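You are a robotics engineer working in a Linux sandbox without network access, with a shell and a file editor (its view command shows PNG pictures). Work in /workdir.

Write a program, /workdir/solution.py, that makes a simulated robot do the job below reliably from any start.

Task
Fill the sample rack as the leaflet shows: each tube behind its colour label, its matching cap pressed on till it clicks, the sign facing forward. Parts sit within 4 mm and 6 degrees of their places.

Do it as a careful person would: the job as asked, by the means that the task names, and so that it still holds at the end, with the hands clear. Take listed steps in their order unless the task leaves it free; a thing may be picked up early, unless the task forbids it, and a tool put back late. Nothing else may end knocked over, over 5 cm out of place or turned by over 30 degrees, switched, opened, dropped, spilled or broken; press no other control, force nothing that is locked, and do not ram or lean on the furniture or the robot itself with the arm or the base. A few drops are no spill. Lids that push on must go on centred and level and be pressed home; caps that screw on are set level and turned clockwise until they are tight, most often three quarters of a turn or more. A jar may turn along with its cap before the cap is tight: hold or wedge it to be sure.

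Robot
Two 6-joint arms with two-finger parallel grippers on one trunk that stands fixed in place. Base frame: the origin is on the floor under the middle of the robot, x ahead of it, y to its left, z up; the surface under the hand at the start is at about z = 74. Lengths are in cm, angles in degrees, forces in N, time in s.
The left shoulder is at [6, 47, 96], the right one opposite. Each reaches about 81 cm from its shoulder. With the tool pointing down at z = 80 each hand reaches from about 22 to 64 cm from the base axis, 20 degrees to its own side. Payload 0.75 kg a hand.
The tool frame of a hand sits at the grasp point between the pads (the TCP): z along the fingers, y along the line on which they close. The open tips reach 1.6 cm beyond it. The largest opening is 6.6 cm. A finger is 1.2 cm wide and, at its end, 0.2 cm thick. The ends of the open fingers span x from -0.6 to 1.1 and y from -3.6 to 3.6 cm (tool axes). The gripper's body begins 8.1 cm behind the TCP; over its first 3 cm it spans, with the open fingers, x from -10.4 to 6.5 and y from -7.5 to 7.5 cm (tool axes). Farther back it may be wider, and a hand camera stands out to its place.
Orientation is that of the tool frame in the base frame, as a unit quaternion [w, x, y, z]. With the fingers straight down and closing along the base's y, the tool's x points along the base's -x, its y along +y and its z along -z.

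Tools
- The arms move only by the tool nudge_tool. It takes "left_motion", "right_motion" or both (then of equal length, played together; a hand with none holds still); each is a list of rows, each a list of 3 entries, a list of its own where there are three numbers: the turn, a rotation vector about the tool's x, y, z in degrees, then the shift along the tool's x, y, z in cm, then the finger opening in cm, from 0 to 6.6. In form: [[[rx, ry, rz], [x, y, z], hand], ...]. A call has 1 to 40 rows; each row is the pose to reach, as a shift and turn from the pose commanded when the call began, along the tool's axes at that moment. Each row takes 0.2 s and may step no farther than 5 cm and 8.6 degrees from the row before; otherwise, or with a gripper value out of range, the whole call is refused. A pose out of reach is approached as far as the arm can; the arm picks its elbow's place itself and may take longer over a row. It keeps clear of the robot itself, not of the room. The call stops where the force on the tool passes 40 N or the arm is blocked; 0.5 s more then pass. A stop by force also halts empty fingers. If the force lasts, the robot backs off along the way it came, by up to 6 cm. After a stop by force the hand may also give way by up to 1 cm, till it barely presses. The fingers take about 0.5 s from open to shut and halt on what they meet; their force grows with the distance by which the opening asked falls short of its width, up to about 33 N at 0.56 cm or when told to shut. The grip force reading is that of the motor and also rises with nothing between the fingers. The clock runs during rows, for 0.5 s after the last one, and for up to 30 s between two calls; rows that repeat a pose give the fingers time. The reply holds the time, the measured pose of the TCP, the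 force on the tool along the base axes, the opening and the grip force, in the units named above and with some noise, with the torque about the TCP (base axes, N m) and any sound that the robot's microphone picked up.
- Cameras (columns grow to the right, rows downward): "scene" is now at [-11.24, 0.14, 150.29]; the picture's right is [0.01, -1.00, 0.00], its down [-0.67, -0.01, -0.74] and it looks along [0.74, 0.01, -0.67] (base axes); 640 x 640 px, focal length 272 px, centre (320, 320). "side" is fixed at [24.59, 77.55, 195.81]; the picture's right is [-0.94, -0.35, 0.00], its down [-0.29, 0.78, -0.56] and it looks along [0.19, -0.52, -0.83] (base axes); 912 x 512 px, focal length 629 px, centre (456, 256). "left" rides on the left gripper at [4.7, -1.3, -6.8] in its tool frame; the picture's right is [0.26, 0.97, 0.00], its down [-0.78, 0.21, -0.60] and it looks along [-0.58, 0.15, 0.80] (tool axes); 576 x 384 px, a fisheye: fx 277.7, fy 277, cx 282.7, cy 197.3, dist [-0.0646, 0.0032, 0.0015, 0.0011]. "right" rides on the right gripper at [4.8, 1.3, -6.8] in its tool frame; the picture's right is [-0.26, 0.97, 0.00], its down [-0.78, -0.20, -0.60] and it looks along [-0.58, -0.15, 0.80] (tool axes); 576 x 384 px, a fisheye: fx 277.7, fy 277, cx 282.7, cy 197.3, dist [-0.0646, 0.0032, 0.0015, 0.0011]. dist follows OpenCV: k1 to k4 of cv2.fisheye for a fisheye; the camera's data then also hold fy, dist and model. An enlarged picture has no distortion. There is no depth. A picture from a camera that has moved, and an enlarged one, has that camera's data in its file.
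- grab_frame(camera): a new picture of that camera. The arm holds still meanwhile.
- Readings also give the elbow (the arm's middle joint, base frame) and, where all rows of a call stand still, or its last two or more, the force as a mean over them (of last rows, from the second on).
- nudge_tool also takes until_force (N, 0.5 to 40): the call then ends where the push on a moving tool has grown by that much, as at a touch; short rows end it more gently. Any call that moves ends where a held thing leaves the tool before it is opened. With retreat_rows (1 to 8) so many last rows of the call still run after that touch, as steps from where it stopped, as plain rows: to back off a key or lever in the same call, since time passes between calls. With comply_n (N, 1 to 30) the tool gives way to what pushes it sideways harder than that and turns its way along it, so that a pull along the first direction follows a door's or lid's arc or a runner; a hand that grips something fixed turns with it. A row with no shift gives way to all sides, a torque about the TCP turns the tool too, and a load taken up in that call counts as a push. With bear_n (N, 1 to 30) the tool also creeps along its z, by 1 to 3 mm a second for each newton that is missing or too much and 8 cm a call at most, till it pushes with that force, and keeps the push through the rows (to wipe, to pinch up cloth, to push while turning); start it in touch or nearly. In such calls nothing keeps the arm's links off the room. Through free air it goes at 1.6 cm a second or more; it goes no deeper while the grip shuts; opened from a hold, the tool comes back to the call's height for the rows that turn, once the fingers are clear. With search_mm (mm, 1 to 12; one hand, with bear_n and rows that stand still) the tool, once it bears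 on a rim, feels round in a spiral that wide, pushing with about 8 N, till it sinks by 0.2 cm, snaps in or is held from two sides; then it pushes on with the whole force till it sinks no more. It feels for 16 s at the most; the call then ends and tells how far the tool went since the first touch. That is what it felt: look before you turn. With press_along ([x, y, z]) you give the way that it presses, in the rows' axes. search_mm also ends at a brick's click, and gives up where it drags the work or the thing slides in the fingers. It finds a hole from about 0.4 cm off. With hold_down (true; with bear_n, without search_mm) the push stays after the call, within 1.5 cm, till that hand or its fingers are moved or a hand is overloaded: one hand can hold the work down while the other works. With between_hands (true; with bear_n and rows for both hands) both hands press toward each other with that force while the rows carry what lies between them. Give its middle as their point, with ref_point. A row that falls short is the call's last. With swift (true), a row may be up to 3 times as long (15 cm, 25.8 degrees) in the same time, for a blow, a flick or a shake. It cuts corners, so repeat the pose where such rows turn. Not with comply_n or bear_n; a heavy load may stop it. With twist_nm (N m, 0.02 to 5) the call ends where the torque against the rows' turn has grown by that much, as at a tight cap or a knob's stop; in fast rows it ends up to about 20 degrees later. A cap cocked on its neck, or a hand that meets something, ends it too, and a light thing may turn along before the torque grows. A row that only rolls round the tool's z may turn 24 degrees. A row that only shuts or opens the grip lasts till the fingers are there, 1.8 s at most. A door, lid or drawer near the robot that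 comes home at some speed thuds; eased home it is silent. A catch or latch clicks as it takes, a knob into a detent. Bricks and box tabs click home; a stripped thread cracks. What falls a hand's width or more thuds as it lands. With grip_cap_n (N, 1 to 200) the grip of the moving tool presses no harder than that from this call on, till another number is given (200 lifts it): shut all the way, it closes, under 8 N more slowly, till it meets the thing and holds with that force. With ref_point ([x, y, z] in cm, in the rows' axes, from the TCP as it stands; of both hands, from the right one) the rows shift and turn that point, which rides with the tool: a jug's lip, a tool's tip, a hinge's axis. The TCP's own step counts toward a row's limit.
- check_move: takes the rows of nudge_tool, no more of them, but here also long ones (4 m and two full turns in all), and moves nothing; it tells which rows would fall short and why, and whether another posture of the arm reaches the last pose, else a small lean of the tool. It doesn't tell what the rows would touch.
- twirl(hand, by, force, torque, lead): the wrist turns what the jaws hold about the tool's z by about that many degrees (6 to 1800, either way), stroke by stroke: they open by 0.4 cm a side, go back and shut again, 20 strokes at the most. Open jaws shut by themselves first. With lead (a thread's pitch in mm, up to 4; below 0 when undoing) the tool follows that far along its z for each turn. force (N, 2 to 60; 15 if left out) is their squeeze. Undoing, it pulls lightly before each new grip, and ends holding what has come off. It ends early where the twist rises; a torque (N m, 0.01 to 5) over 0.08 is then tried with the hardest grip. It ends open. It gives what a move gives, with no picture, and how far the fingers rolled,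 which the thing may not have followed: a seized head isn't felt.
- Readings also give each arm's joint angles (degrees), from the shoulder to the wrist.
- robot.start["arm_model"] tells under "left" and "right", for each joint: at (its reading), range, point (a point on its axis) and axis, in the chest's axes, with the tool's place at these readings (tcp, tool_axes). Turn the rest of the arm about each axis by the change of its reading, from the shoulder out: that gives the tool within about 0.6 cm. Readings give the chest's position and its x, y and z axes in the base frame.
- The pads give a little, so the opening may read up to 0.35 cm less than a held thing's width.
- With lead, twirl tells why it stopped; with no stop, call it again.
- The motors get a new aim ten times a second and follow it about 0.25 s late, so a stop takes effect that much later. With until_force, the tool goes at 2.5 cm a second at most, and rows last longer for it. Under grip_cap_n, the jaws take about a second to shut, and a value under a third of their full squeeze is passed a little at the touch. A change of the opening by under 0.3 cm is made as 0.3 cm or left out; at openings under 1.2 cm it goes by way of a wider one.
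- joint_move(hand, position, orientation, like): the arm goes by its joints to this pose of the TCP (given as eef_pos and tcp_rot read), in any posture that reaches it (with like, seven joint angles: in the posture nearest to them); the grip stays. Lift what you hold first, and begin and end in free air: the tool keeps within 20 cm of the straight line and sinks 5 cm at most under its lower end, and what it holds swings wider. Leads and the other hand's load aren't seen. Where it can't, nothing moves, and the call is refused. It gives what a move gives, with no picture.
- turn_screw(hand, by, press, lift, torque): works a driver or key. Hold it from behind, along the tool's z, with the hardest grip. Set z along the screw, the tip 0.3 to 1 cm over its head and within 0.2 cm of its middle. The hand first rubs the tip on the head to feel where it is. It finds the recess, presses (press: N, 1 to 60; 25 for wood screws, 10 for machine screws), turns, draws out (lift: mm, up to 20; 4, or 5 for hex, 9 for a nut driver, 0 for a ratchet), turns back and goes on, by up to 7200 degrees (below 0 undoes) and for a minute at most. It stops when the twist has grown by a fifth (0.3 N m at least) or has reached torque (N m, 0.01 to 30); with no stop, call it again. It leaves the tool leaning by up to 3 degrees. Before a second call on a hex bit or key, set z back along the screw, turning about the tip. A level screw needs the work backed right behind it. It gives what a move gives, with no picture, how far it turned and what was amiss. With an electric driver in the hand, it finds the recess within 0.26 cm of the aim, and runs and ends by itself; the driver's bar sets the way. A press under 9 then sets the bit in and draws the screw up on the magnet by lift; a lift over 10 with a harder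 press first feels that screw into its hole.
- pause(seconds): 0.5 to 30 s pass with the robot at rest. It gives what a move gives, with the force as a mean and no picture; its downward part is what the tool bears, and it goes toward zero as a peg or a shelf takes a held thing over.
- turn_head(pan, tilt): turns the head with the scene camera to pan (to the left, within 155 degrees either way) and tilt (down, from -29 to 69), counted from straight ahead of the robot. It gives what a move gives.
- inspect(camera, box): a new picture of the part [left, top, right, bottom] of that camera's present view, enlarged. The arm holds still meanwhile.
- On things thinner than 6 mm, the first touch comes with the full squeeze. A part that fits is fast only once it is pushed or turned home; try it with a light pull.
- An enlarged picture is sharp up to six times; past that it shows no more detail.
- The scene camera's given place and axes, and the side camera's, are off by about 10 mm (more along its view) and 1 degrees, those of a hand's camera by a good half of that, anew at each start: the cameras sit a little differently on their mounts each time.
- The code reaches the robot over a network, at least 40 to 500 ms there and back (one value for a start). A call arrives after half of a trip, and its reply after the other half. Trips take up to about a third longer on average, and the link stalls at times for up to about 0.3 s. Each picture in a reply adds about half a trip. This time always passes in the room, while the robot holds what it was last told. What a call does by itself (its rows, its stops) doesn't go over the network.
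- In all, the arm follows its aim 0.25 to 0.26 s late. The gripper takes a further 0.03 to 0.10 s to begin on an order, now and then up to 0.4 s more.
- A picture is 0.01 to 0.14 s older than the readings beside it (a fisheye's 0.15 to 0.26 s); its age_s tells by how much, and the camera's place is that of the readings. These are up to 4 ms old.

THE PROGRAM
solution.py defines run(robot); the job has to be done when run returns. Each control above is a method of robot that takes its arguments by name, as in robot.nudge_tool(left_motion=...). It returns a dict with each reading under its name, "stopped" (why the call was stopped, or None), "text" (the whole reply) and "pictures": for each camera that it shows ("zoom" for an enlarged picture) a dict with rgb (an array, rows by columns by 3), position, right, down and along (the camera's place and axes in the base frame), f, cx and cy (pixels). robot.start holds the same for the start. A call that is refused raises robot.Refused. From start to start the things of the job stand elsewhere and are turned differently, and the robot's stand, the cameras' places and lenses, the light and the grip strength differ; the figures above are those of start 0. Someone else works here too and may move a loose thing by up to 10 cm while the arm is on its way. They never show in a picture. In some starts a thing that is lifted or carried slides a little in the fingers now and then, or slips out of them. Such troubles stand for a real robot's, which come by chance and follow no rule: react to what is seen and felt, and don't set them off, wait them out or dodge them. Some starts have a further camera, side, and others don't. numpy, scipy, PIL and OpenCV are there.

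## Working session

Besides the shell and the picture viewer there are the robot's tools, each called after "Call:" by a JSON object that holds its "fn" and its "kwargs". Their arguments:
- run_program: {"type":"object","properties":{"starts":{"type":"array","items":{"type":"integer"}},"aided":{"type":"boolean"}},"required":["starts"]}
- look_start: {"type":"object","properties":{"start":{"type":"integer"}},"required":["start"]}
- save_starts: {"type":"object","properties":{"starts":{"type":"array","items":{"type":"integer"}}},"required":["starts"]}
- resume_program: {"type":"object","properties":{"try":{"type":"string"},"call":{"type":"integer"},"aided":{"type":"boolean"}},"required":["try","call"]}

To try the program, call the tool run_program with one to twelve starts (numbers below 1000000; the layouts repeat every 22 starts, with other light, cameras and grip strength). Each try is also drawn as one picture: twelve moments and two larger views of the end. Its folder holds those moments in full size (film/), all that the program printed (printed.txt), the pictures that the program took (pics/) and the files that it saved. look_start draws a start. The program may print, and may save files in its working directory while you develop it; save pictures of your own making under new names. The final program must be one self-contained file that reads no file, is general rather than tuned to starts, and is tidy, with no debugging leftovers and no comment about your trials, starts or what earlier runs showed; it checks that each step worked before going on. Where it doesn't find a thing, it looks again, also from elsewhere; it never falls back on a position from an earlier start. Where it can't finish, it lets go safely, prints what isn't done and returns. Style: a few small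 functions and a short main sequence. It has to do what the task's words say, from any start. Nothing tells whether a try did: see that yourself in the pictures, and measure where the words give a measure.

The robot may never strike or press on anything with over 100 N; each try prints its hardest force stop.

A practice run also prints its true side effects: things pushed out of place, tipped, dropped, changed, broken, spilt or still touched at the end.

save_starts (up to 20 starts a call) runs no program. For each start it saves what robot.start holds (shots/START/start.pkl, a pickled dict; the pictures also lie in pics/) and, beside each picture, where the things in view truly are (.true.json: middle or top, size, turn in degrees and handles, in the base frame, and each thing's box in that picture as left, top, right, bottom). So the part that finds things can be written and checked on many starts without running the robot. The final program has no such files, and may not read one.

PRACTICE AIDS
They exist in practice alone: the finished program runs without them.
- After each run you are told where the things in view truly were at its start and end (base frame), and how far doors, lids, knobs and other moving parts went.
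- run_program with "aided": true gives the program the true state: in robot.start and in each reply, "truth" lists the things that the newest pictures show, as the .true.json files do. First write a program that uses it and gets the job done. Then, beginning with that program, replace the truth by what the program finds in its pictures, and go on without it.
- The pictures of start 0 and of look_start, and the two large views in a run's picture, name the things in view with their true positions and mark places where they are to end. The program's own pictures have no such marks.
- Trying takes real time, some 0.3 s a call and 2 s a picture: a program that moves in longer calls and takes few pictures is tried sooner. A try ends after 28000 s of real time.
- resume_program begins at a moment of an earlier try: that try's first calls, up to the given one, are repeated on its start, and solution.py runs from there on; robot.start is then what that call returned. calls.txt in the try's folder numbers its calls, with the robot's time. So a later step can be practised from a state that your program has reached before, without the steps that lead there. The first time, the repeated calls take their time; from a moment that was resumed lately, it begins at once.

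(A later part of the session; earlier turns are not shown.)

```bash
cd /workdir; cat src/k_sign.py src/z_main.py; cat dev/dbg.py dev/tr.py dev/off.py dev/sub.py
```

```text
# ---------------------------------------------------------------- the sign

FOOT_EDGE, SIGN_BACK, SIGN_THICKNESS = np.array([0, -2, -0.5]), np.array([0, 0.25, 9.5]), 0.5


def sign_grip(hand, x, lean):
    """The tool's pose in the sign's frame, with the fingers over its top edge and leaning along it."""
    return frame(leaning(90 - 90 * hand.sign, lean), [hand.sign * x, 0, 9.5]) @ shift([-0.2, 0, 1.3])


def tipping_poses(sign, grip, tip, slant):
    """The tool's way round the sign's top edge, tipping it forward with its foot into the grip, and out of the foot."""
    def straddle(share, opening):
        """The far pad lies on the top edge."""
        top = FOOT_EDGE + turn(X, share * tip) @ (SIGN_BACK - FOOT_EDGE)
        axes = turn(X, slant + share * (tip - slant))
        return sign @ frame(axes, top) @ shift([0, -opening / 2, -9.5]) @ grip @ shift((share - 1) * 1.2 * Z)

    cosine, sine = np.cos(np.radians(slant)), np.sin(np.radians(slant))
    gap = (6.6 * cosine - 1.7 * sine - SIGN_THICKNESS) / (1 + cosine)
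    poses = [straddle(*step) for step in ((0, 6.6 - 2 * gap), (1 / 3, 4.8), (2 / 3, 3.2), (1, 1.8), (1, SIGN_THICKNESS))]
    return [poses[0] @ shift(-5 * Z), *poses, shift(sign[:3, :3] @ turn(X, tip) @ (2.5 * Z)) @ poses[-1]]


def plan_tipping(bench):
    """The hand, its grip, and the small tip and slant that bring the sign's top edge well within reach."""
    def cost(option):
        hand, x, lean, tip, slant = option
        margin = min(map(hand.margin, tipping_poses(bench.sign.pose, sign_grip(hand, x, lean), tip, slant)))
        return 2 * abs(x) + 0.05 * abs(lean - 20) + 0.4 * tip + 0.1 * slant + 0.3 * max(12 - margin, 0) ** 2

    best = min(itertools.product(bench.hands, (0, -3, 3), range(-30, 31, 10), range(0, 46, 5), range(20, 57, 6)), key=cost)
    if cost(best) > 75:
        raise Mishap("the sign is out of reach")
    trace('tipping', best[0].side, *best[1:])
    return best[0], sign_grip(*best[:3]), *best[3:]


def take_sign(bench):
    sign, (hand, grip, tip, slant) = bench.sign, plan_tipping(bench)
    above = hand.drawn_in(tipping_poses(sign.pose, grip, tip, slant)[0])
    hand.opening = 6.6
    bench.go_above(hand, above)
    hand.move(above)
    view = hand.look(FINGERS)
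    guess = align(view, sign_outline, sign.pose, np.eye(4), [0, 0, span(4, 2), span(1.5, 0.3), span(1.5, 0.3), 0], 3)[1]
    pose, support, _ = fit([view], sign_outline, guess, [0.3, 0.5, 3, 1, 1, 0.3])
    trace('sign', pose, support)
    if support < 0.45:
        raise Mishap("the sign is not where it was")
    for pose, opening in zip(tipping_poses(pose, grip, tip, slant), (6.6, 6.6, 4.8, 3.2, 1.8, 0, 0)):
        hand.opening = opening
        hand.move(hand.drawn_in(pose), 0.7, free=opening > 5)
        trace('tip', hand, pose)
    if hand.width < 0.2:
        raise Mishap("the fingers missed the sign")
    hand.load, hand.hold = sign, inverse(grip)
    bench.rise(hand)


def sign_in_view(view, guess):
    """The sign's pose as the head sees it, given the plane in which it stands."""
    pinch = shift(8 * Z)
    guess = align(view, sign_outline, guess, pinch, [0, span(16, 2), 0, span(2.4, 0.3), 0, span(2.1, 0.3)], 3)[1]
    pose, support, _ = fit([view], sign_outline, guess, [0, 5, 0, 1, 0, 1], pinch)
    trace('sign', pose, support)
    if support < 0.4:
        raise Mishap("the sign is not to be seen")
    return pose


def bring_sign(bench, hand, place):
    """Carries the sign to 4 cm above a place, and gives the head's view of it."""
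    pose = hand.drawn_in(shift(4 * Z) @ place @ inverse(hand.hold))
    bench.go_above(hand, pose)
    hand.move(pose)
    if not 0.2 < hand.width < 0.8:
        raise Mishap("the sign is not in the fingers")
    return bench.head.look(place[:3, 3] + 3 * Z, 22)


def stand_sign(bench, hand):
    """Stands the sign on the table, loose between the fingers."""
    place = frame(turn(Z, -90), [42, 34 * hand.sign, TABLE])
    view = bring_sign(bench, hand, place)
    hand.hold = inverse(hand.pose) @ sign_in_view(view, hand.pose @ hand.hold)
    hand.move(shift(0.8 * Z) @ place @ inverse(hand.hold), 1)
    hand.move(shift(-0.2 * Z) @ place @ inverse(hand.hold), 0.25, free=False)
    trace('stood', hand, place)
    hand.relax()
    pose = frame(place[:3, :3], [*(hand.pose @ hand.hold)[:2, 3], TABLE])
    hand.grip(1.5)
    return pose


def regrip_sign(bench, hand, grip):
    pose = stand_sign(bench, hand)
    hand.move(pose @ grip, 1)
    hand.settle(pose @ grip, within=0.25)
    hand.grip(0)
    hand.hold = inverse(grip)
    trace('regrip', hand, pose)


def slot_in(hand, seat):
    """Hooks a lower corner of the sign into the slot, slides it to the slot's end, and lowers the rest after it."""
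    steps = [(14, 5, 9.2, 0.25, 0.9), (14, 5, 9.2, 0.25, -0.5), (14, 5, 9.2, -0.7, -0.6), (0, 4, 9.2, -0.35, -0.8),
             (0, 4, 10.4, -0.25, -0.9), (0, 4, 10.3, -0.25, -1.6), (0, 0, 10, -0.25, -SLOT_DEPTH - 0.1)]
    end = -hand.sign
    keys = [seat @ frame(turn(X, slant) @ turn(Y, end * dip), [end * x, y, z + SLOT_DEPTH]) for slant, dip, x, y, z in steps]
    thread_in(hand, keys, np.array([10 * end, -0.25, 0]))


def head_on_rack(bench, view, rack):
    """The head's view, with its camera's pose corrected so that the rack stands at the given pose."""
    view.pose = rack @ inverse(bench.rack_from(view)) @ view.pose
    return view


def sign_seated(bench, rack):
    seat = rack @ shift(SLOT - SLOT_DEPTH * Z)
    view = head_on_rack(bench, bench.head.look(seat[:3, 3] + 3 * Z, 22), rack)
    miss = untwist(inverse(seat) @ sign_in_view(view, seat))
    trace('miss', miss)
    return abs(miss[1]) < 1.2 and norm(miss[3:]) < 0.45


def place_sign(bench):
    if not any(hand.load for hand in bench.hands):
        take_sign(bench)
    hand = next(hand for hand in bench.hands if hand.load)
    regrip_sign(bench, hand, sign_grip(hand, -2, 25))
    for _ in range(3):
        view = bring_sign(bench, hand, bench.rack.pose @ shift(SLOT))
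        rack = bench.rack_from(hand.look())
        hand.hold = inverse(hand.pose) @ sign_in_view(head_on_rack(bench, view, rack), hand.pose @ hand.hold)
        trace('signhold', hand)
        slot_in(hand, rack @ shift(SLOT - SLOT_DEPTH * Z))
        if sign_seated(bench, rack):
            hand.relax()
            hand.grip(3)
            if sign_seated(bench, rack):
                hand.load, bench.sign.pose, bench.sign.done = None, bench.rack.pose @ shift(SLOT - SLOT_DEPTH * Z), True
                return bench.rise(hand)
            hand.grip(0)
    raise Mishap("the sign does not go into its slot")


# ---------------------------------------------------------------- the job

def recover(bench):
    """Sets down a tube or cap that is still held, and lifts the hands clear."""
    for hand in bench.hands:
        hand.relax()
        if hand.load is bench.sign and 0.2 < hand.width < 0.8:
            bench.rise(hand)
            continue
        if hand.load and hand.width > 1:
            try:
                bench.rise(hand)
                set_down(bench, hand)
            except Mishap as trouble:
                print(trouble)
        hand.grip(max(hand.opening, RELEASE) if hand.load else hand.opening)
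        hand.load = None
        bench.rise(hand)


def insist(bench, step, *arguments):
    """Does a step; after a mishap it starts that step anew."""
    for _ in range(6):
        try:
            trace('step', bench, step, arguments)
            return step(bench, *arguments)
        except Mishap as trouble:
            print(trouble)
            recover(bench)
    raise Mishap("gave up after repeated mishaps")


def prepare(bench):
    for hand in bench.hands:
        hand.anchor()
    bench.park()
    for hand in bench.hands:
        hand.find_mount()
    bench.calibrate(8)


def bring_rack(bench):
    for _ in range(40):
        bench.survey()
        trace('survey', bench)
        if rack_in_place(bench):
            return
        stroke(bench)
    raise Mishap("the rack does not come within reach")


def add_part(bench, part):
    bring_rack(bench)
    place_part(bench, part)


def add_sign(bench):
    bench.survey()
    place_sign(bench)


def fill_rack(bench):
    """The leaflet's order: the back row's tubes, their caps, the front row's tubes, their caps, the sign."""
    for part in sorted(bench.tubes + bench.caps, key=lambda part: (-part.hole[1], part.kind == "cap", part.hole[0])):
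        if not part.done:
            insist(bench, add_part, part)
    if not bench.sign.done:
        insist(bench, add_sign)
    bench.survey()
    for cap in bench.caps:
        check_seated(bench, cap)


def run(robot):
    bench = Bench(robot)
    try:
        insist(bench, prepare)
        insist(bench, bring_rack)
        insist(bench, Bench.calibrate, 6)
        insist(bench, Bench.read_labels)
        fill_rack(bench)
    except Mishap as trouble:
        print("Not finished:", trouble)


# ---- development only
import pickle, builtins, warnings, time, traceback
warnings.simplefilter('ignore')
np.set_printoptions(precision=2,suppress=True,linewidth=220)
_F=open('out.txt','w'); LOG=[]; KEEP=False
def say(*a): builtins.print(*a,file=_F); _F.flush()
class Spy:
    def __init__(s,robot):
        s._r=robot; s.start=robot.start; s.Refused=robot.Refused; s.n=0; s.truth={}; s._keep('start',{},robot.start)
    def _keep(s,name,kw,r):
        d={k:v for k,v in r.items() if k not in('pictures',)}
        d['call']=name; d['n']=s.n; d['kw']={k:v for k,v in kw.items() if 'motion' not in k}
        d['pictures']={c:{**p,'rgb':cv2.imencode('.png',p['rgb'][...,::-1])[1]} if KEEP else {k:v for k,v in p.items() if k!='rgb'} for c,p in r.get('pictures',{}).items()}
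        s.truth.update({t['name']:t for t in r.get('truth',[])})
        LOG.append(d); s.last=r
    def __getattr__(s,name):
        def f(**kw):
            r=getattr(s._r,name)(**kw); s.n+=1; s._keep(name,kw,r); return r
        return f
def save(): pickle.dump(LOG,open('log.pkl','wb'))
def extra(r):
    known=('time_s','left_','right_','chest','head','left joints','right joints','stops so')
    return ' | '.join(l for l in r['text'].split('\n') if not l.startswith(known))
def show(a,tag,goal=None):
    r=a.reply; e=''
    if goal is not None:
        d=untwist(a.pose@inverse(goal)); e=f'err {a.pose[:3,3]-goal[:3,3]} {d[:3]}'
    say(f"#{a.robot.n} {r['time_s']:.1f} {tag} {a.side[0]}",a.pose[:3,3],e,'u',a.aim-a.joints,'f',np.array(r[a.side+'_ft_force']),'w',a.width,r['stopped'] or '',extra(r))
KNOWN={34.0:0}
CAL={19:([1.23,0.59,-0.2,-4.16,0.26,-0.73],[-0.88,-0.02,-0.54,2.69,0.08,-0.53]),11:([1.54,-0.16,0.36,-3.45,-2.8,-0.15],[-0.58,-0.15,0.04,1.61,-0.08,-0.7]),7:([-0.95,-0.15,-0.44,2.46,0.38,0.16],[-1.18,-0.19,0.46,2.95,-0.29,1.13])}
def setup(robot):
    robot=Spy(robot); A=Arm(robot,'left'),Arm(robot,'right')
    x=robot.truth['sample rack']['centre'][0]; n={53.7:19,56.2:11,54.4:7}[x]
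    for a,c in zip(A,CAL[n]):
        a.offset=np.array(c); a.anchor(); a.travel(frame(leaning(0,0),[30,45*a.sign,105]))
    robot.grab_frame(camera='scene')
    return robot,A
def tr(robot,name):
    t=robot.truth[name]; return t['centre'],t.get('tilt'),t['foot_top_z'],t['yaw']
def rack_pose(robot):
    t=robot.truth['sample rack']; return frame(turn(Z,t['yaw']),[*t['centre'][:2],74])
def zoom(robot,a,box=(90,0,490,240)): return robot.inspect(camera=a.side,box=list(box))
def about(p,R): return shift(p)@frame(R)@shift(-np.array(p))
def scene_zoom(robot,H,h):
    v=robot.start['pictures']['scene']; d=np.array(H)-v['position']; w=[v['cx']+v['f']*d@v['right']/(d@v['along']),v['cy']+v['f']*d@v['down']/(d@v['along'])]
    return robot.inspect(camera='scene',box=[int(w[0]-h),int(w[1]-h),int(w[0]+h),int(w[1]+h)])
_view_init=View.__init__
def _logged_init(self,picture,pose,white=None,hand=None,opening=0):
    _view_init(self,picture,pose,white,hand,opening); self.n=LOG[-1]['n']; LOG[-1]['view']=(pose,self.white,hand,opening)
View.__init__=_logged_init
ROBOT=None
def print(*a): say('!!',f'#{ROBOT.n}',*a); builtins.print(*a) if 'Not' in str(a[0]) else None
def tname(p):
    if p.name=='sign': return 'header sign'
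    c,k=p.name.split(); return f'{c} button tube' if k=='tube' else f'{c} tube cap'
def tpose(t): return frame(turn(Z,t['yaw']),[*t['centre'][:2],t['foot_top_z'][0]])
def f2(v): return '['+' '.join(f'{x:.2f}' for x in np.ravel(v))+']'
def true_rel(hand,seat):
    """the held part's true foot relative to the true hole, in the seat's axes"""
    T=ROBOT.truth; t=T.get(tname(hand.load))
    if not t: return ''
    H=apply(tpose(T['sample rack']),hand.load.hole+(5.8 if hand.load.kind=='cap' else -2.6)*Z)
    c=np.array(t['centre']); foot=c-(hand.pose@hand.hold)[:3,2]*hand.load.height/2
    return 'true '+f2(seat[:3,:3].T@(foot-H))+f" tilt {t.get('tilt')}"
def trace(tag,*a):
    R=ROBOT; head=f'#{R.n} {tag}'; T=R.truth
    if tag=='step':
        LOG[-1]['state']=dump(a[0]); save()
        say(f'#{R.n} ==',a[1].__name__,*[x.name for x in a[2] if hasattr(x,'name')],'play',*[f2((h.play-JOINT_PLAY)[:,1:3]) for h in a[0].hands])
    elif tag=='seated':
        p,pose,s=a; LOG[-1]['note']=('seated',p.name,pose); t=T.get(tname(p)); say(head,p.name,f2((pose-p.pose)[:3,3]),f'sup {s:.2f}',t and (t['centre'],t.get('tilt')))
    elif tag=='sign':
        pose,s=a; LOG[-1]['note']=('sign',pose); t=T.get('header sign',{}); say(head,f2(apply(pose,4.75*Z)),f'yaw {bearing(pose[:3,0]):.1f} lean {angle(pose[:3,2],Z):.1f} sup {s:.2f}',t.get('centre'),t.get('yaw'),t.get('tilt'))
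    elif tag in('tip','stood','regrip'):
        h,goal=a; t=T.get('header sign',{}); say(head,f2(h.pose[:3,3]-goal[:3,3]) if tag=='tip' else f2((h.pose@h.hold)[:3,3]-goal[:3,3]),h.reply[h.side+'_ft_force'],'w',h.width,t.get('centre'),t.get('yaw'),t.get('tilt'),(h.reply['stopped'] or '')[:70],extra(h.reply)[:60])
    elif tag=='signhold':
        h=a[0]; G=inverse(h.hold); say(head,f2(G[:3,3]),f'lean {angle(G[:3,2],-Z):.1f}')
    elif tag in('hover','in') and a[0].load.name=='sign':
        h,seat=a; seat=seat@shift([10*h.sign,.25,0]); P=inverse(seat)@h.pose@h.hold; t=T.get('header sign',{}); k=T.get('sample rack',{})
        say(head,f2(untwist(P)),'true',f2(apply(inverse(tpose(k)),t['centre'])-SLOT-2.95*Z) if t and k else '',t.get('tilt'),t.get('yaw'),k.get('centre'),k.get('yaw'),h.reply[h.side+'_ft_force'],(h.reply['stopped'] or '')[:70],extra(h.reply)[:60])
    elif tag=='survey':
        b=a[0]; K=tpose(T['sample rack']) if 'sample rack' in T else b.rack.pose; bad=[]
        for p in b.tubes+b.caps:
            t=T.get(tname(p))
            if t and (norm(p.pose[:2,3]-t['centre'][:2])>2 or (t.get('tilt') or 0)>5): bad.append(f"{p.name} {f2(p.pose[:3,3])} true {t['centre']} tilt {t.get('tilt')}")
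        say(head,len(b.views),'rack',f2(b.rack.pose[:2,3]),f'{bearing(b.rack.pose[:3,0]):.1f}','true',f2(K[:2,3]),f'{bearing(K[:3,0]):.0f}',*bad)
    elif tag=='locate':
        p,pose,s=a; t=T.get(tname(p)); LOG[-1]['note']=('locate',p.name,pose)
        say(head,p.name,f2(pose[:2,3]),'moved',f2(pose[:2,3]-p.pose[:2,3]),f'sup {s:.2f}','vs true '+f2(pose[:2,3]-t['centre'][:2]) if t else '')
    elif tag=='hold':
        h,pose,s=a[:3]; LOG[-1]['note']=('hold',h.load.name,h.hold,pose); t=T.get(tname(h.load)); P=h.pose@h.hold; d=untwist(inverse(h.pose)@pose@inverse(h.hold))
        say(head,h.side[0],h.load.name,f'tilt {angle(h.hold[:3,2],-Z):.0f} w {h.width}','fit',f2(d[[1,3,5]]),f'sup {s:.2f}','true-mine '+f2(h.pose[:3,:3].T@(t['centre']-apply(P,h.load.height/2*Z)))+f" tilt {t.get('tilt')} vs {angle(P[:3,2],Z):.0f}" if t else '')
    elif tag=='rack': LOG[-1]['note']=('rack',a[0]); say(head,f2(a[0][:3,3]),f'yaw {bearing(a[0][:3,0]):.1f} lean {angle(a[0][:3,2],Z):.1f} sup {a[1]:.2f}')
    elif tag in('hover','in','press'):
        h,seat=a; P=inverse(seat)@h.pose@h.hold
        say(head,f2(P[:3,3]),f'lean {angle(P[:3,2],Z):.0f}',true_rel(h,seat),h.reply[h.side+'_ft_force'],(h.reply['stopped'] or '')[:70],extra(h.reply)[:60])
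    elif tag=='pin':
        h,goal=a; t=T.get('sample rack',{}); say(head,h.side[0],f'tilt {angle(goal[:3,2],-Z):.0f}',f2(h.pose[:3,3]-goal[:3,3]),h.reply[h.side+'_ft_force'],t.get('centre'),t.get('yaw'),t.get('tilt'),(h.reply['stopped'] or '')[:70])
    else: say(head,*[f2(x) if isinstance(x,np.ndarray) else x for x in a])
def dump(b):
    cp=lambda o,*no:pickle.loads(pickle.dumps({k:v for k,v in vars(o).items() if k not in no}))
    return dict(hands=[{**cp(h,'robot','load','reply','body'),'load':h.load and h.load.name} for h in b.hands],head={**cp(b.head,'robot','whole'),'whole':{**b.head.whole,'rgb':[0]*640}},
        things=[cp(t) for t in [b.rack,b.sign,b.foot,*b.tubes,*b.caps]],rest=cp(b,'hands','head','rack','sign','foot','tubes','caps','views','robot'))
def restore(robot,S):
    b=Bench.__new__(Bench); vars(b).update(S['rest']); b.views=[]; b.robot=robot
    def mk(c,d):
        o=c.__new__(c); vars(o).update(d); return o
    th=[mk(Part if 'kind' in d else Thing,d) for d in S['things']]; b.rack,b.sign,b.foot=th[:3]; b.tubes,b.caps=th[3:11],th[11:]
    b.head=mk(Head,{**S['head'],'robot':robot}); b.hands=[mk(Hand,{**d,'robot':robot}) for d in S['hands']]
    for h in b.hands:
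        h.load=next((t for t in th if t.name==h.load),None); h.body=np.vstack([lattice(k,2.2) for k in HAND_BLOCKS+[h.nominal_mount[:3,3]+np.outer([-1.7,1.7],X+Y+Z)]])
        h.reply={'stopped':None,'text':''}
    return b
STATE=None
def resumed(robot):
    try: fill_rack(restore(robot,STATE))
    except Mishap as e: print('Not finished:',e)
_run=run
def run(robot):
    global ROBOT
    ROBOT=Spy(robot)
    try: (resumed if STATE else _run)(ROBOT)
    except Exception: say(traceback.format_exc()); builtins.print('CRASH')
    save()
import sys,pickle,types,glob,json,time,warnings; sys.path.insert(0,'/workdir/dev'); warnings.simplefilter('ignore')
from layouts import layout
exec(''.join(open(f).read() for f in sorted(glob.glob('/workdir/src/*.py'))))
np.set_printoptions(precision=2,suppress=True,linewidth=220)
_r=types.SimpleNamespace(start=pickle.load(open('/workdir/shots/0/start.pkl','rb')))
L,R=Arm(_r,'left'),Arm(_r,'right')
def about(p,R): return shift(p)@frame(R)@shift(-np.array(p))
def load(run,rgb=True):
    """log entries that have a picture (after the start), with rgb and the last readings"""
    run=run if '/' in run else '/workdir/runs/'+run
    log=pickle.load(open(run+'/log.pkl','rb')); files=[f for f in sorted(glob.glob(run+'/pics/*.png'),key=lambda f:int(f.split('/')[-1].split('_')[0])) if '/000_' not in f]
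    out=[]; last=log[0]; truth={}
    for e in log:
        if 'left_eef_pos' in e: last=e
        truth={**truth,**{t['name']:t for t in e.get('truth',[])}}
        if e['n'] and e['pictures']:
            f=files[len(out)]; p=dict(next(iter(e['pictures'].values()))); p['rgb']=cv2.imread(f)[...,::-1] if rgb else None
            out.append(dict(pic=p,camera=e['kw'].get('camera'),call=e['call'],box=e['kw'].get('box'),reply=last,truth=truth,n=e['n'],file=f,view=e.get('view'),note=e.get('note')))
    return log,out
def tpose(t): return frame(turn(Z,t['yaw']),[*t['centre'][:2],t['foot_top_z'][0]])
def sketch(v,outline,pose,k=1,col=(0,255,0),im=None):
    if im is None: im=cv2.resize(np.uint8(np.clip(v.rgb[...,::-1]*190,0,255)),None,fx=k,fy=k)
    for u in v.trace(outline,pose,0)[1]: cv2.circle(im,tuple(np.round(((u+.5)*k-.5)*8).astype(int)),6,col,-1,cv2.LINE_AA,3)
    return im
def tile(ims,cols,w,f='/workdir/v/m.png'):
    ims=[cv2.resize(i,(w,w*i.shape[0]//i.shape[1]),interpolation=cv2.INTER_AREA) for i in ims]; ims+=[ims[0]*0]*(-len(ims)%cols)
    cv2.imwrite(f,np.vstack([np.hstack(ims[i:i+cols]) for i in range(0,len(ims),cols)]))
def V(p):
    if p['pic']['rgb'] is None: p['pic']['rgb']=cv2.imread(p['file'])[...,::-1]
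    return View(p['pic'],*p['view'])
def trace(*a): pass
class FakeRobot:
    start=_r.start
    def turn_head(s,**k): pass
    def grab_frame(s,**k): return {'pictures':{'scene':None}}
def fake_bench(n):
    b=Bench(FakeRobot()); d=layout(n); b.rack.pose=tpose(d['sample rack']); b.sign.pose=b.foot.pose=tpose(d['header sign'])
    for p in b.tubes+b.caps:
        c,k=p.name.split(); t=d.get(f'{c} button tube' if k=='tube' else f'{c} tube cap')
        p.pose=shift([*t['centre'][:2],74]) if t else shift([33,50*(1 if c=='orange' else -1),74])
    b.views=[types.SimpleNamespace(layers={BARE:np.ones((9,9),np.float32)},pixels=lambda p:p[:,:2]*0,sees=lambda p:1)]
    return b
def part(name): return Part(*name.split())
def crop(im,v,P,k,half):
    c=((v.pixels(P)+.5)*k).astype(int); im=cv2.copyMakeBorder(im,half,half,half,half,cv2.BORDER_CONSTANT); return im[max(c[1],0):,max(c[0],0):][:2*half,:2*half]
def at(run,n,cache={}):
    if run not in cache: cache[run]=load(run,False)[1]
    return next(p for p in cache[run] if p['n']==n)
def sub(f,*pairs):
    f='/workdir/'+f; s=open(f).read()
    for a,b in zip(pairs[::2],pairs[1::2]):
        assert s.count(a)==1,(f,a,s.count(a))
        s=s.replace(a,b)
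    open(f,'w').write(s)
```

View /workdir/start0/pics/000_scene.png

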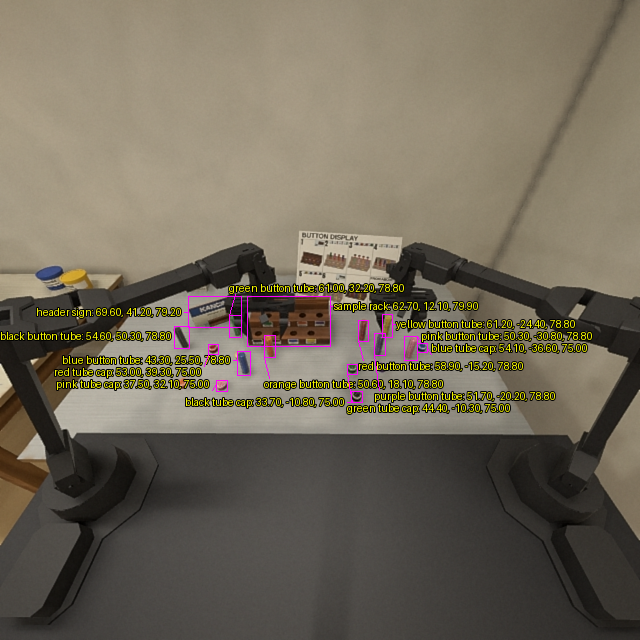

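```bash
cd /workdir; ls runs; ls runs/022_start16; grep -n '==\|!!' runs/022_start16/out.txt | cut -c1-150; cat q3.py q4.py
```

```text
003_start0
004_start11
005_start11
006_start11
007_start11
007_start19
007_start7
008_start19
009_start19
010_start11
010_start19
011_start19
012_start19
013_start19
014_start7
015_start7
016_start7
017_start11
017_start19
017_start7
018_start19
019_start0
019_start1
019_start10
019_start13
019_start16
019_start17
019_start20
019_start4
019_start5
019_start9
020_start1
020_start14
020_start2
020_start3
020_start6
020_start8
021_start0
021_start11
021_start7
022_start0
022_start11
022_start16
022_start5
calls.txt
film
film.png
log.pkl
out.txt
pics
printed.txt
solution.py
1:#2 == prepare play [0.00 0.00 0.00 0.00] [0.00 0.00 0.00 0.00]
2:#48 == bring_rack play [0.33 -0.05 -0.15 0.26] [0.39 -0.33 -0.07 0.16]
16:!! #101 the yellow cap is not where it was
17:#106 == bring_rack play [0.47 -0.06 -0.22 0.14] [0.39 -0.33 -0.07 0.16]
74:#218 == calibrate play [0.42 -0.12 -0.29 0.21] [0.70 0.09 -0.03 0.12]
75:#246 == read_labels play [0.20 -0.29 -0.14 0.20] [0.70 0.09 -0.03 0.40]
76:#247 == add_part green tube play [0.20 -0.29 -0.14 0.20] [0.70 0.09 -0.03 0.40]
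86:#269 == add_part pink tube play [0.28 -0.19 -0.30 0.09] [0.70 0.09 -0.03 0.40]
96:#301 == add_part orange tube play [0.28 -0.19 -0.30 0.09] [0.70 0.42 -0.03 0.56]
106:#324 == add_part purple tube play [0.26 -0.01 -0.37 0.32] [0.70 0.42 -0.03 0.56]
116:#356 == add_part green cap play [0.26 -0.01 -0.37 0.32] [0.70 0.32 0.13 0.23]
137:#402 == add_part pink cap play [0.26 -0.01 -0.37 0.32] [0.70 0.20 0.51 0.42]
153:#436 == add_part orange cap play [0.24 -0.31 -0.35 0.15] [0.70 0.20 0.51 0.42]
168:#463 == add_part purple cap play [0.43 -0.20 -0.42 0.23] [0.70 0.20 0.51 0.42]
183:#497 == add_part black tube play [0.43 -0.20 -0.42 0.23] [0.70 0.41 0.38 0.27]
193:#519 == add_part red tube play [0.31 -0.07 -0.33 0.12] [0.70 0.41 0.38 0.27]
203:#547 == add_part blue tube play [0.31 -0.07 -0.33 0.12] [0.70 0.16 0.38 0.32]
213:#569 == add_part yellow tube play [0.42 -0.43 -0.33 0.01] [0.70 0.16 0.38 0.32]
223:#600 == add_part black cap play [0.42 -0.43 -0.33 0.01] [0.70 0.26 0.19 0.31]
244:!! #663 the black cap does not go home
246:#679 == add_part black cap play [0.42 -0.43 -0.33 0.01] [0.70 0.26 -0.07 0.14]
267:!! #743 the black cap does not go home
269:#756 == add_part black cap play [0.42 -0.43 -0.33 0.01] [0.70 0.29 0.11 0.62]
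290:#805 == add_part red cap play [0.42 -0.43 -0.33 0.01] [0.70 0.56 -0.12 0.32]
311:!! #849 the red cap does not go home
313:#862 == add_part red cap play [0.26 -0.16 -0.33 0.22] [0.70 0.56 -0.12 0.32]
335:#915 == add_part blue cap play [0.37 0.07 -0.35 0.11] [0.70 0.56 -0.12 0.32]
369:#983 == add_part yellow cap play [0.37 0.07 -0.35 0.11] [0.70 0.18 0.37 0.09]
386:#1015 == add_sign play [0.55 -0.15 -0.32 0.03] [0.70 0.18 0.37 0.09]
exec(open('dev/off.py').read())
def tname(n):
    c,k=n.split(); return f'{c} button tube' if k=='tube' else f'{c} tube cap'
F={'plain':lambda x:x,'.03-.7':lambda x:ramp(x,.03,.7),'.05-.5':lambda x:ramp(x,.05,.5)}
rows={k:[] for k in F}
for run in ('021_start7','021_start11','021_start0'):
    log,P=load(run,False)
    for p in P:
        nt=p['note']
        if not nt or nt[0]!='hold': continue
        v=V(p); p['pic']['rgb']=None
        Q=part(nt[1]); tilt=angle(nt[2][:3,2],-Z); hold=hold_for(Q,tilt); lay=v.layers[Q.layer]; out=[]; flag=False
        piv=shift(GRIPS[Q.kind][0]*Z)
        for k,f in F.items():
            v.layers[Q.layer]=f(lay)
            guess=align(v,Q.outline,v.hand@hold,piv,[0,0,0,0,0,span(1,.1)-.8],3)[1]
            q,s,I=fit([v],Q.outline,guess,[0.3,2.5,0,.15,.03,.3],piv,(5,4,3,2,2,2),2)
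            d=untwist(inverse(v.hand@hold@piv)@q@piv); out.append(f'{d[[1,3,5]]} {s:.2f}'); flag|=s<0.7 or norm(d[3:])>0.3 or abs(d[1])>2
            t=p['truth'].get(tname(nt[1])); e=(q[:3,:3].T@(t['centre']-apply(q,Q.height/2*Z)))[2] if t else np.nan
            rows[k].append([s,*d[[1,3,5]],e,Q.kind=='cap'])
        if flag: print(run[4:],p['n'],nt[1],*out,f'{e:.2f}')
for k in F:
    r=np.array(rows[k]); print(k,np.nanmedian(r[r[:,-1]==0],0),np.nanmedian(r[r[:,-1]==1],0))
exec(open('dev/off.py').read())
ims=[]
for run,n,nm,t in (('022_start11',253,'pink tube',22),('022_start11',257,'pink tube',22),('022_start11',265,'pink tube',22),('022_start11',379,'green cap',30)):
    p=at(run,n); v=V(p); Q=part(nm); P=v.hand@hold_for(Q,t)
    im=sketch(v,Q.outline,P,2,(255,0,255))
    ims.append(crop(im,v,apply(P,Q.height*.75*Z),2,280)[:,130:430])
    lay=cv2.resize(np.uint8(np.dstack([v.layers[Q.layer]]*3)*255),None,fx=2,fy=2)
    if n==253: ims.append(crop(lay,v,apply(P,Q.height*.75*Z),2,280)[:,130:430])
tile(ims,5,280)
```

```bash
cd /workdir; sed -n 183,385p runs/022_start16/out.txt | grep -v 'locate\|survey' | cut -c1-150
```

```text
#497 == add_part black tube play [0.43 -0.20 -0.42 0.23] [0.70 0.41 0.38 0.27]
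#507 hold l black tube tilt 14 w 2.55 fit [0.03 -0.00 0.07] sup 0.71 true-mine [0.01 -0.15 0.12] tilt 0 vs 0
#511 hold l black tube tilt 14 w 2.55 fit [-0.08 -0.02 0.01] sup 0.78 true-mine [0.06 -0.11 -0.02] tilt 0 vs 1
#511 rack [37.70 -0.46 73.92] yaw -89.0 lean 0.1 sup 0.99
#513 hover [0.02 -0.48 3.62] lean 12 true [0.01 -0.47 3.55] tilt 12 [1.4, -2.0, 5.0]  
#514 in [0.16 -0.07 0.18] lean 0 true [0.12 -0.08 0.05] tilt 1 [-3.8, 8.8, 3.9]  
#519 seated black tube [0.09 -0.09 0.04] sup 0.71 ([32.9, 10.7, 79.8], 0)
#519 == add_part red tube play [0.31 -0.07 -0.33 0.12] [0.70 0.41 0.38 0.27]
#534 hold r red tube tilt 22 w 2.55 fit [-0.78 0.05 0.20] sup 0.37 true-mine [0.04 -0.32 -0.01] tilt 2 vs 0
#538 hold r red tube tilt 22 w 2.55 fit [-1.41 0.09 0.26] sup 0.36 true-mine [-0.04 -0.17 -0.09] tilt 2 vs 1
#538 rack [37.51 -0.51 73.90] yaw -89.2 lean 0.3 sup 0.87
#541 hover [-0.04 0.43 3.58] lean 11 true [0.03 0.36 3.54] tilt 10 [-2.0, -1.9, 2.2]  
#542 in [0.10 0.03 0.25] lean 1 true [0.17 0.02 0.25] tilt 1 [-3.2, -5.4, 3.1]  
#547 seated red tube [0.05 0.09 0.02] sup 0.70 ([33.0, 4.3, 79.8], 0)
#547 == add_part blue tube play [0.31 -0.07 -0.33 0.12] [0.70 0.16 0.38 0.32]
#557 hold l blue tube tilt 14 w 2.55 fit [-0.12 0.10 0.01] sup 0.90 true-mine [0.35 -0.19 -0.16] tilt 1 vs 0
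#561 hold l blue tube tilt 14 w 2.55 fit [-0.75 -0.00 0.12] sup 0.76 true-mine [0.22 -0.11 -0.19] tilt 1 vs 0
#561 rack [37.76 -0.43 73.93] yaw -88.9 lean 0.4 sup 0.94
#563 hover [0.11 -0.47 3.57] lean 7 true [-0.00 -0.47 3.69] tilt 8 [1.7, -3.5, 3.4]  
#564 in [0.22 -0.05 0.24] lean 0 true [0.16 -0.00 0.35] tilt 1 [-7.4, 17.5, 2.4]  
#569 seated blue tube [-0.00 -0.10 -0.02] sup 0.64 ([33.1, -2.3, 79.8], 0)
#569 == add_part yellow tube play [0.42 -0.43 -0.33 0.01] [0.70 0.16 0.38 0.32]
#584 hold r yellow tube tilt 22 w 2.58 fit [-0.16 -0.03 -0.08] sup 0.40 true-mine [0.26 -0.36 -0.05] tilt 3 vs 0
#588 hold r yellow tube tilt 22 w 2.58 fit [-0.11 0.01 -0.02] sup 0.38 true-mine [0.10 -0.22 0.01] tilt 3 vs 1
#588 rack [37.57 -0.49 73.94] yaw -89.1 lean 0.3 sup 0.88
#594 hover [0.00 0.41 3.67] lean 12 true [-0.06 0.35 3.66] tilt 9 [1.6, 1.8, 1.9]  
#595 in [0.21 -0.05 0.30] lean 1 true [0.10 -0.03 0.25] tilt 1 [0.8, 1.0, 4.0]  
#600 seated yellow tube [0.07 -0.06 0.05] sup 0.70 ([33.2, -8.8, 79.8], 0)
#600 == add_part black cap play [0.42 -0.43 -0.33 0.01] [0.70 0.26 0.19 0.31]
#615 hold r black cap tilt 22 w 2.99 fit [0.25 0.18 0.31] sup 0.91 true-mine [0.40 -0.09 0.04] tilt 0 vs 1
#619 hold r black cap tilt 22 w 2.99 fit [-0.05 -0.08 0.08] sup 0.85 true-mine [0.01 -0.24 -0.32] tilt 0 vs 0
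#619 rack [37.47 -0.48 73.88] yaw -89.3 lean 0.3 sup 0.85
#626 hover [0.11 -0.50 2.31] lean 12 true [-0.01 -0.43 2.47] tilt 12 [-3.5, -7.8, -0.8]  
#627 in [0.30 0.09 0.98] lean 1 true [0.15 0.16 1.15] tilt 1 [7.2, 20.1, 1.7]  
#631 hold r black cap tilt 22 w 2.99 fit [-0.23 -0.01 0.04] sup 0.91 true-mine [0.12 -0.20 -0.41] tilt 1 vs 1
#631 rack [37.47 -0.53 73.88] yaw -89.2 lean 0.4 sup 0.86
#638 hover [0.24 -0.57 2.46] lean 12 true [0.01 -0.59 2.57] tilt 12 [-7.2, -16.8, -0.5]  
#639 in [0.29 -0.00 0.87] lean 1 true [0.16 0.01 1.05] tilt 0 [7.0, 17.8, -0.6]  
#643 hold r black cap tilt 22 w 2.99 fit [-0.15 -0.02 0.06] sup 0.91 true-mine [0.19 -0.18 -0.45] tilt 1 vs 1
#643 rack [37.50 -0.49 73.89] yaw -89.3 lean 0.4 sup 0.84
#650 hover [0.01 -0.42 2.41] lean 12 true [-0.37 -0.40 2.57] tilt 12 [-7.5, -12.7, -0.1]  
#651 in [0.31 -0.09 1.11] lean 1 true [-0.05 -0.07 1.35] tilt 0 [5.2, 15.3, 1.0]  
#655 hold r black cap tilt 22 w 2.99 fit [0.33 0.02 -0.05] sup 0.88 true-mine [0.14 -0.26 -0.49] tilt 0 vs 0
#655 rack [37.49 -0.48 73.88] yaw -89.2 lean 0.3 sup 0.83
#662 hover [0.10 -0.56 2.33] lean 12 true [0.15 -0.57 2.47] tilt 12 [-5.8, -11.4, -0.2]  
#663 in [0.24 -0.10 0.93] lean 1 true [0.31 -0.11 1.15] tilt 0 [5.7, 18.6, 0.6]  
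!! #663 the black cap does not go home
#670 hold r black cap tilt 22 w 2.99 fit [0.36 0.06 -0.03] sup 0.94 true-mine [0.17 -0.28 -0.28] tilt 1 vs 1
#679 == add_part black cap play [0.42 -0.43 -0.33 0.01] [0.70 0.26 -0.07 0.14]
#695 hold r black cap tilt 22 w 2.99 fit [0.39 0.27 0.44] sup 0.91 true-mine [0.36 -0.20 0.27] tilt 0 vs 0
#699 hold r black cap tilt 22 w 2.96 fit [-0.20 -0.07 0.07] sup 0.91 true-mine [0.02 -0.26 -0.31] tilt 1 vs 1
#699 rack [37.49 -0.50 73.87] yaw -89.3 lean 0.3 sup 0.87
#706 hover [0.10 -0.25 2.66] lean 12 true [-0.02 -0.29 2.77] tilt 12 [0.5, -0.8, 3.0]  
#707 in [0.44 -0.10 1.01] lean 1 true [0.32 -0.11 1.15] tilt 1 [8.7, 21.1, 1.6]  
#711 hold r black cap tilt 22 w 2.96 fit [-0.21 -0.03 0.06] sup 0.94 true-mine [0.10 -0.16 -0.35] tilt 0 vs 0
#711 rack [37.48 -0.51 73.88] yaw -89.3 lean 0.3 sup 0.86
#718 hover [-0.23 -0.56 2.31] lean 12 true [-0.43 -0.62 2.47] tilt 12 [-4.4, -8.9, 1.3]  
#719 in [0.29 -0.11 0.88] lean 1 true [0.09 -0.06 1.05] tilt 1 [6.8, 19.3, -1.0]  
#723 hold r black cap tilt 22 w 2.96 fit [-0.30 -0.01 0.03] sup 0.94 true-mine [0.11 -0.22 -0.45] tilt 0 vs 0
#723 rack [37.51 -0.51 73.88] yaw -89.3 lean 0.3 sup 0.84
#730 hover [-0.21 -0.56 2.20] lean 12 true [-0.57 -0.63 2.37] tilt 12 [1.7, 1.6, 2.7]  
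#731 in [0.34 -0.11 0.80] lean 1 true [-0.04 -0.08 1.05] tilt 1 [5.6, 14.0, -0.7]  
#735 hold r black cap tilt 22 w 2.96 fit [-0.04 0.01 -0.02] sup 0.94 true-mine [0.18 -0.22 -0.51] tilt 1 vs 1
#735 rack [37.50 -0.50 73.87] yaw -89.3 lean 0.4 sup 0.83
#742 hover [-0.29 -0.55 1.98] lean 12 true [-0.23 -0.53 2.17] tilt 11 [-0.7, -2.9, 0.4]  
#743 in [0.28 0.01 0.97] lean 1 true [0.31 0.03 1.15] tilt 1 [3.6, 11.6, -0.4]  
!! #743 the black cap does not go home
#750 hold r black cap tilt 22 w 2.96 fit [0.18 0.09 -0.09] sup 0.85 true-mine [0.35 0.07 -0.36] tilt 1 vs 1
#756 == add_part black cap play [0.42 -0.43 -0.33 0.01] [0.70 0.29 0.11 0.62]
#772 hold r black cap tilt 22 w 3.06 fit [0.74 -0.11 0.22] sup 0.91 true-mine [-0.08 -0.20 0.14] tilt 0 vs 1
#776 hold r black cap tilt 23 w 3.06 fit [0.11 -0.07 0.06] sup 0.91 true-mine [-0.02 -0.15 -0.25] tilt 2 vs 1
#776 rack [37.46 -0.51 73.87] yaw -89.3 lean 0.4 sup 0.81
#783 hover [0.25 0.52 2.60] lean 12 true [0.22 0.50 2.67] tilt 12 [-3.2, -7.4, -4.4]  
#784 in [0.46 0.00 1.05] lean 1 true [0.38 0.04 1.15] tilt 1 [-4.8, -12.6, 6.2]  
#788 hold r black cap tilt 23 w 3.06 fit [-0.08 -0.04 0.07] sup 0.91 true-mine [0.05 -0.21 -0.27] tilt 1 vs 1
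#788 rack [37.45 -0.51 73.88] yaw -89.3 lean 0.4 sup 0.80
#792 hover [-0.09 0.40 2.13] lean 12 true [-0.22 0.53 2.27] tilt 13 [-6.7, -21.7, -1.1]  
#793 in [0.42 -0.03 0.42] lean 1 true [0.30 -0.02 0.55] tilt 0 [0.0, 1.4, 2.1]  
#794 press [0.35 -0.00 0.13] lean 0 true [0.22 0.06 0.25] tilt 1 [-7.6, -18.1, 0.2]  
#795 press [0.42 0.02 0.04] lean 0 true [0.30 0.12 0.15] tilt 1 [-4.9, -11.3, 3.0]  
#796 press [0.61 0.02 0.03] lean 1 true [0.45 0.11 0.15] tilt 2 [-8.6, -18.8, 4.6]  
#797 press [0.71 -0.02 0.04] lean 1 true [0.51 0.04 0.15] tilt 3 [-6.6, -14.2, 7.1]  
#798 press [0.80 -0.03 0.02] lean 1 true [0.66 0.02 0.15] tilt 3 [-0.4, -1.9, 10.4]  
#799 press [0.70 -0.04 0.00] lean 1 true [0.51 0.03 0.15] tilt 4 [1.5, 3.8, 12.4]  
#800 press [0.53 -0.03 -0.10] lean 0 true [0.37 0.05 0.05] tilt 2 [2.0, 2.4, 13.9]  heard: snap
#805 seated black cap [0.02 -0.02 -0.01] sup 0.97 ([32.8, 10.7, 84.4], 0)
#805 == add_part red cap play [0.42 -0.43 -0.33 0.01] [0.70 0.56 -0.12 0.32]
#819 hold l red cap tilt 22 w 3.06 fit [0.16 -0.04 0.06] sup 0.94 true-mine [-0.15 -0.19 -0.01] tilt 0 vs 0
#823 hold l red cap tilt 22 w 3.06 fit [0.37 -0.03 0.03] sup 0.97 true-mine [-0.22 -0.14 -0.05] tilt 0 vs 0
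#823 rack [37.66 -0.41 73.90] yaw -88.9 lean 0.1 sup 0.87
#826 hover [-0.03 -0.40 2.01] lean 12 true [-0.11 -0.39 2.07] tilt 12 [-1.7, 1.5, 2.9]  
#827 in [0.53 0.06 1.07] lean 2 true [0.50 0.10 1.15] tilt 3 [0.0, 1.7, 12.4]  
#831 hold l red cap tilt 23 w 3.06 fit [0.73 -0.02 0.04] sup 0.88 true-mine [-0.14 -0.17 -0.12] tilt 4 vs 0
#831 rack [37.67 -0.40 73.86] yaw -88.9 lean 0.1 sup 0.84
#833 hover [0.07 -0.51 2.06] lean 12 true [-0.03 -0.46 2.07] tilt 13 [1.3, -2.4, 4.2]  
#834 in [0.53 0.07 1.05] lean 2 true [0.44 0.03 1.05] tilt 3 [1.1, -0.3, 13.6]  
#838 hold l red cap tilt 23 w 3.06 fit [0.73 -0.01 0.04] sup 0.83 true-mine [-0.16 -0.13 -0.08] tilt 4 vs 0
#838 rack [37.65 -0.40 73.90] yaw -88.9 lean 0.1 sup 0.84
#840 hover [0.04 -0.54 2.07] lean 12 true [-0.24 -0.54 2.17] tilt 13 [1.0, -2.7, 4.0]  
#841 in [0.29 -0.11 0.96] lean 1 true [-0.05 -0.09 1.15] tilt 1 [-1.1, 2.8, 13.2]  
#845 hold l red cap tilt 24 w 3.06 fit [0.45 -0.02 -0.06] sup 0.94 true-mine [-0.17 -0.17 -0.20] tilt 2 vs 0
#845 rack [37.63 -0.38 73.90] yaw -88.9 lean 0.2 sup 0.87
#848 hover [0.11 -0.42 2.04] lean 12 true [0.22 -0.41 2.07] tilt 13 [-5.6, 9.8, -0.3]  
#849 in [0.39 0.20 0.97] lean 1 true [0.47 0.19 1.05] tilt 5 [-0.3, 2.5, 11.7]  
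!! #849 the red cap does not go home
#854 hold l red cap tilt 24 w 3.06 fit [0.76 -0.02 0.06] sup 0.86 true-mine [0.16 0.06 -0.23] tilt 6 vs 0
#862 == add_part red cap play [0.26 -0.16 -0.33 0.22] [0.70 0.56 -0.12 0.32]
#875 hold l red cap tilt 4 w 3.03 fit [-0.36 0.03 -0.08] sup 0.97 true-mine [-0.10 -0.17 -0.08] tilt 0 vs 0
#879 hold l red cap tilt 4 w 3.03 fit [-0.51 0.00 0.01] sup 0.89 true-mine [0.11 -0.15 -0.06] tilt 0 vs 0
#879 rack [37.79 -0.48 73.89] yaw -88.9 lean 0.2 sup 0.83
#886 hover [-0.11 -0.45 2.15] lean 12 true [0.08 -0.40 2.07] tilt 12 [-8.2, 16.2, -2.6]  
#887 in [-0.00 -0.44 1.15] lean 2 true [0.10 -0.42 1.15] tilt 2 [-7.1, 11.0, 8.6]  
#891 hold l red cap tilt 3 w 2.99 fit [-0.25 0.04 -0.04] sup 0.93 true-mine [0.16 -0.07 -0.17] tilt 2 vs 0
#891 rack [37.79 -0.48 73.89] yaw -88.9 lean 0.2 sup 0.82
#895 hover [-0.05 -0.49 1.86] lean 12 true [0.09 -0.50 1.87] tilt 13 [2.9, -6.7, 4.4]  
#896 in [0.10 -0.17 1.14] lean 1 true [0.30 -0.21 1.15] tilt 2 [-4.1, 7.7, 8.4]  
#900 hold l red cap tilt 3 w 2.99 fit [-0.13 -0.00 0.01] sup 0.93 true-mine [0.14 -0.09 -0.10] tilt 3 vs 0
#900 rack [37.82 -0.49 73.90] yaw -88.9 lean 0.2 sup 0.83
#905 hover [-0.02 -0.49 2.06] lean 12 true [-0.02 -0.50 2.07] tilt 13 [1.6, -4.3, 2.9]  
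#906 in [-0.05 0.08 0.25] lean 0 true [-0.12 0.10 0.25] tilt 2 [-5.9, 11.6, 1.3]  
#907 press [0.09 -0.16 0.18] lean 0 true [0.09 -0.20 0.15] tilt 2 [-5.3, 11.3, 5.9]  
#908 press [0.16 -0.23 0.16] lean 1 true [0.09 -0.20 0.15] tilt 2 [1.2, 0.2, 10.4]  
#909 press [0.09 -0.18 0.10] lean 1 true [0.09 -0.20 0.05] tilt 2 [7.0, -8.8, 15.6]  
#910 press [-0.04 -0.08 0.01] lean 1 true [-0.01 -0.10 0.05] tilt 0 [5.9, -9.5, 17.9]  heard: snap
#915 seated red cap [0.03 -0.11 0.04] sup 0.86 ([32.9, 4.1, 84.4], 0)
#915 == add_part blue cap play [0.37 0.07 -0.35 0.11] [0.70 0.56 -0.12 0.32]
#929 hold r blue cap tilt 4 w 3.06 fit [-0.43 -0.01 0.03] sup 0.97 true-mine [0.17 -0.05 -0.06] tilt 0 vs 0
#933 hold r blue cap tilt 4 w 3.06 fit [-0.54 -0.05 0.12] sup 0.93 true-mine [0.00 -0.18 -0.14] tilt 0 vs 0
#933 rack [37.61 -0.56 73.88] yaw -88.8 lean 0.4 sup 0.82
#940 hover [0.18 -0.60 2.13] lean 12 true [0.18 -0.70 2.27] tilt 12 [2.3, 5.9, -4.8]  
#941 in [0.25 0.12 0.36] lean 1 true [0.28 0.11 0.45] tilt 1 [8.0, 14.7, -1.3]  
#942 press [0.27 0.05 0.35] lean 0 true [0.28 0.01 0.45] tilt 1 [-2.7, -5.5, -3.4]  
#943 press [0.30 0.11 0.41] lean 0 true [0.28 0.11 0.55] tilt 1 [-1.5, -1.0, 0.3]  
#944 press [0.43 0.28 0.61] lean 1 true [0.38 0.21 0.75] tilt 1 [-6.0, -9.2, 1.1]  
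#945 press [0.35 0.32 0.43] lean 1 true [0.38 0.21 0.55] tilt 1 [-0.8, -1.8, 2.0]  
#946 press [0.28 0.14 0.06] lean 0 true [0.27 0.10 0.15] tilt 1 [1.7, 2.3, 4.0]  
#947 press [0.33 0.25 -0.00] lean 0 true [0.37 0.21 0.15] tilt 1 [1.0, 2.2, 11.1]  
#948 press [0.33 0.30 -0.05] lean 1 true [0.38 0.21 0.05] tilt 1 [5.2, 9.4, 14.6]  
#949 press [0.33 0.31 -0.05] lean 1 true [0.28 0.31 0.05] tilt 1 [-0.3, 0.4, 15.3]  
#953 hold r blue cap tilt 3 w 3.06 fit [-0.31 -0.01 0.02] sup 0.93 true-mine [0.09 -0.12 -0.24] tilt 1 vs 0
#953 rack [37.60 -0.54 73.90] yaw -88.8 lean 0.3 sup 0.82
#960 hover [0.10 -0.19 2.33] lean 12 true [0.08 -0.19 2.47] tilt 12 [-5.9, -11.8, 0.7]  
#961 in [0.27 0.27 0.82] lean 1 true [0.28 0.22 0.95] tilt 1 [8.0, 13.4, 1.7]  
#965 hold r blue cap tilt 3 w 3.06 fit [-0.35 0.00 -0.01] sup 0.97 true-mine [0.06 -0.14 -0.31] tilt 1 vs 0
#965 rack [37.61 -0.56 73.90] yaw -88.8 lean 0.3 sup 0.82
#969 hover [0.04 -0.52 1.90] lean 12 true [-0.13 -0.60 2.07] tilt 12 [-1.2, -0.5, 2.2]  
#970 in [0.13 0.10 0.24] lean 0 true [-0.02 0.11 0.35] tilt 1 [8.5, 16.7, -1.9]  
#971 press [0.18 0.05 0.21] lean 0 true [-0.02 0.01 0.35] tilt 1 [1.2, 0.7, -3.4]  
#972 press [0.19 0.16 0.42] lean 0 true [-0.03 0.11 0.55] tilt 2 [-5.8, -9.8, -2.1]  
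#973 press [0.31 0.21 0.45] lean 1 true [0.08 0.22 0.65] tilt 1 [-1.9, -3.2, 1.2]  
#974 press [0.29 0.22 0.30] lean 1 true [0.08 0.21 0.45] tilt 2 [-3.3, -5.1, 0.8]  
#975 press [0.21 0.08 -0.00] lean 0 true [-0.03 0.00 0.15] tilt 2 [-3.3, -7.7, 3.0]  
#976 press [0.30 0.19 -0.03] lean 0 true [0.07 0.11 0.15] tilt 1 [0.0, -2.4, 8.4]  
#977 press [0.32 0.28 -0.08] lean 1 true [0.08 0.21 0.05] tilt 1 [1.5, 0.5, 10.8]  
#978 press [0.27 0.19 -0.17] lean 1 true [0.08 0.11 0.05] tilt 0 [2.6, 3.8, 15.2]  heard: snap
#983 seated blue cap [0.01 -0.03 0.00] sup 1.00 ([33.1, -2.3, 84.4], 0)
#983 == add_part yellow cap play [0.37 0.07 -0.35 0.11] [0.70 0.18 0.37 0.09]
#993 hold l yellow cap tilt 30 w 3.03 fit [-0.09 0.00 0.14] sup 0.86 true-mine [-0.26 -0.22 0.15] tilt 0 vs 0
#998 hold l yellow cap tilt 30 w 3.03 fit [0.15 -0.07 0.10] sup 0.89 true-mine [-0.29 -0.15 0.06] tilt 0 vs 0
#998 rack [37.57 -0.35 73.84] yaw -88.6 lean 0.1 sup 0.84
#1001 hover [-0.07 -0.50 1.82] lean 12 true [-0.15 -0.46 1.87] tilt 12 [-5.7, 14.7, 0.0]  
#1002 in [0.01 0.02 0.09] lean 0 true [-0.10 0.02 0.15] tilt 0 [-0.7, 1.9, 4.5]  
#1003 press [0.03 0.01 0.08] lean 0 true [-0.02 -0.03 0.15] tilt 0 [-2.1, 7.4, 7.0]  
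#1004 press [0.15 -0.07 0.09] lean 1 true [0.07 -0.09 0.15] tilt 1 [-2.0, 1.6, 8.7]  
#1005 press [0.18 0.00 0.04] lean 1 true [0.12 -0.00 0.15] tilt 1 [-0.4, 3.8, 11.9]  
#1006 press [0.20 0.02 0.02] lean 1 true [0.12 -0.00 0.15] tilt 0 [-5.2, 11.3, 11.2]  
#1007 press [0.22 0.01 0.01] lean 1 true [0.12 -0.00 0.05] tilt 0 [0.0, 2.0, 14.2]  
#1008 press [0.24 0.04 0.01] lean 1 true [0.12 0.00 0.05] tilt 0 [-1.7, 4.5, 15.2]  
#1009 press [0.22 0.02 -0.08] lean 0 true [0.12 0.00 -0.05] tilt 0 [1.3, -2.5, 19.2]  heard: snap
#1015 seated yellow cap [0.02 -0.03 0.06] sup 0.80 ([33.1, -8.8, 84.4], 0)
```

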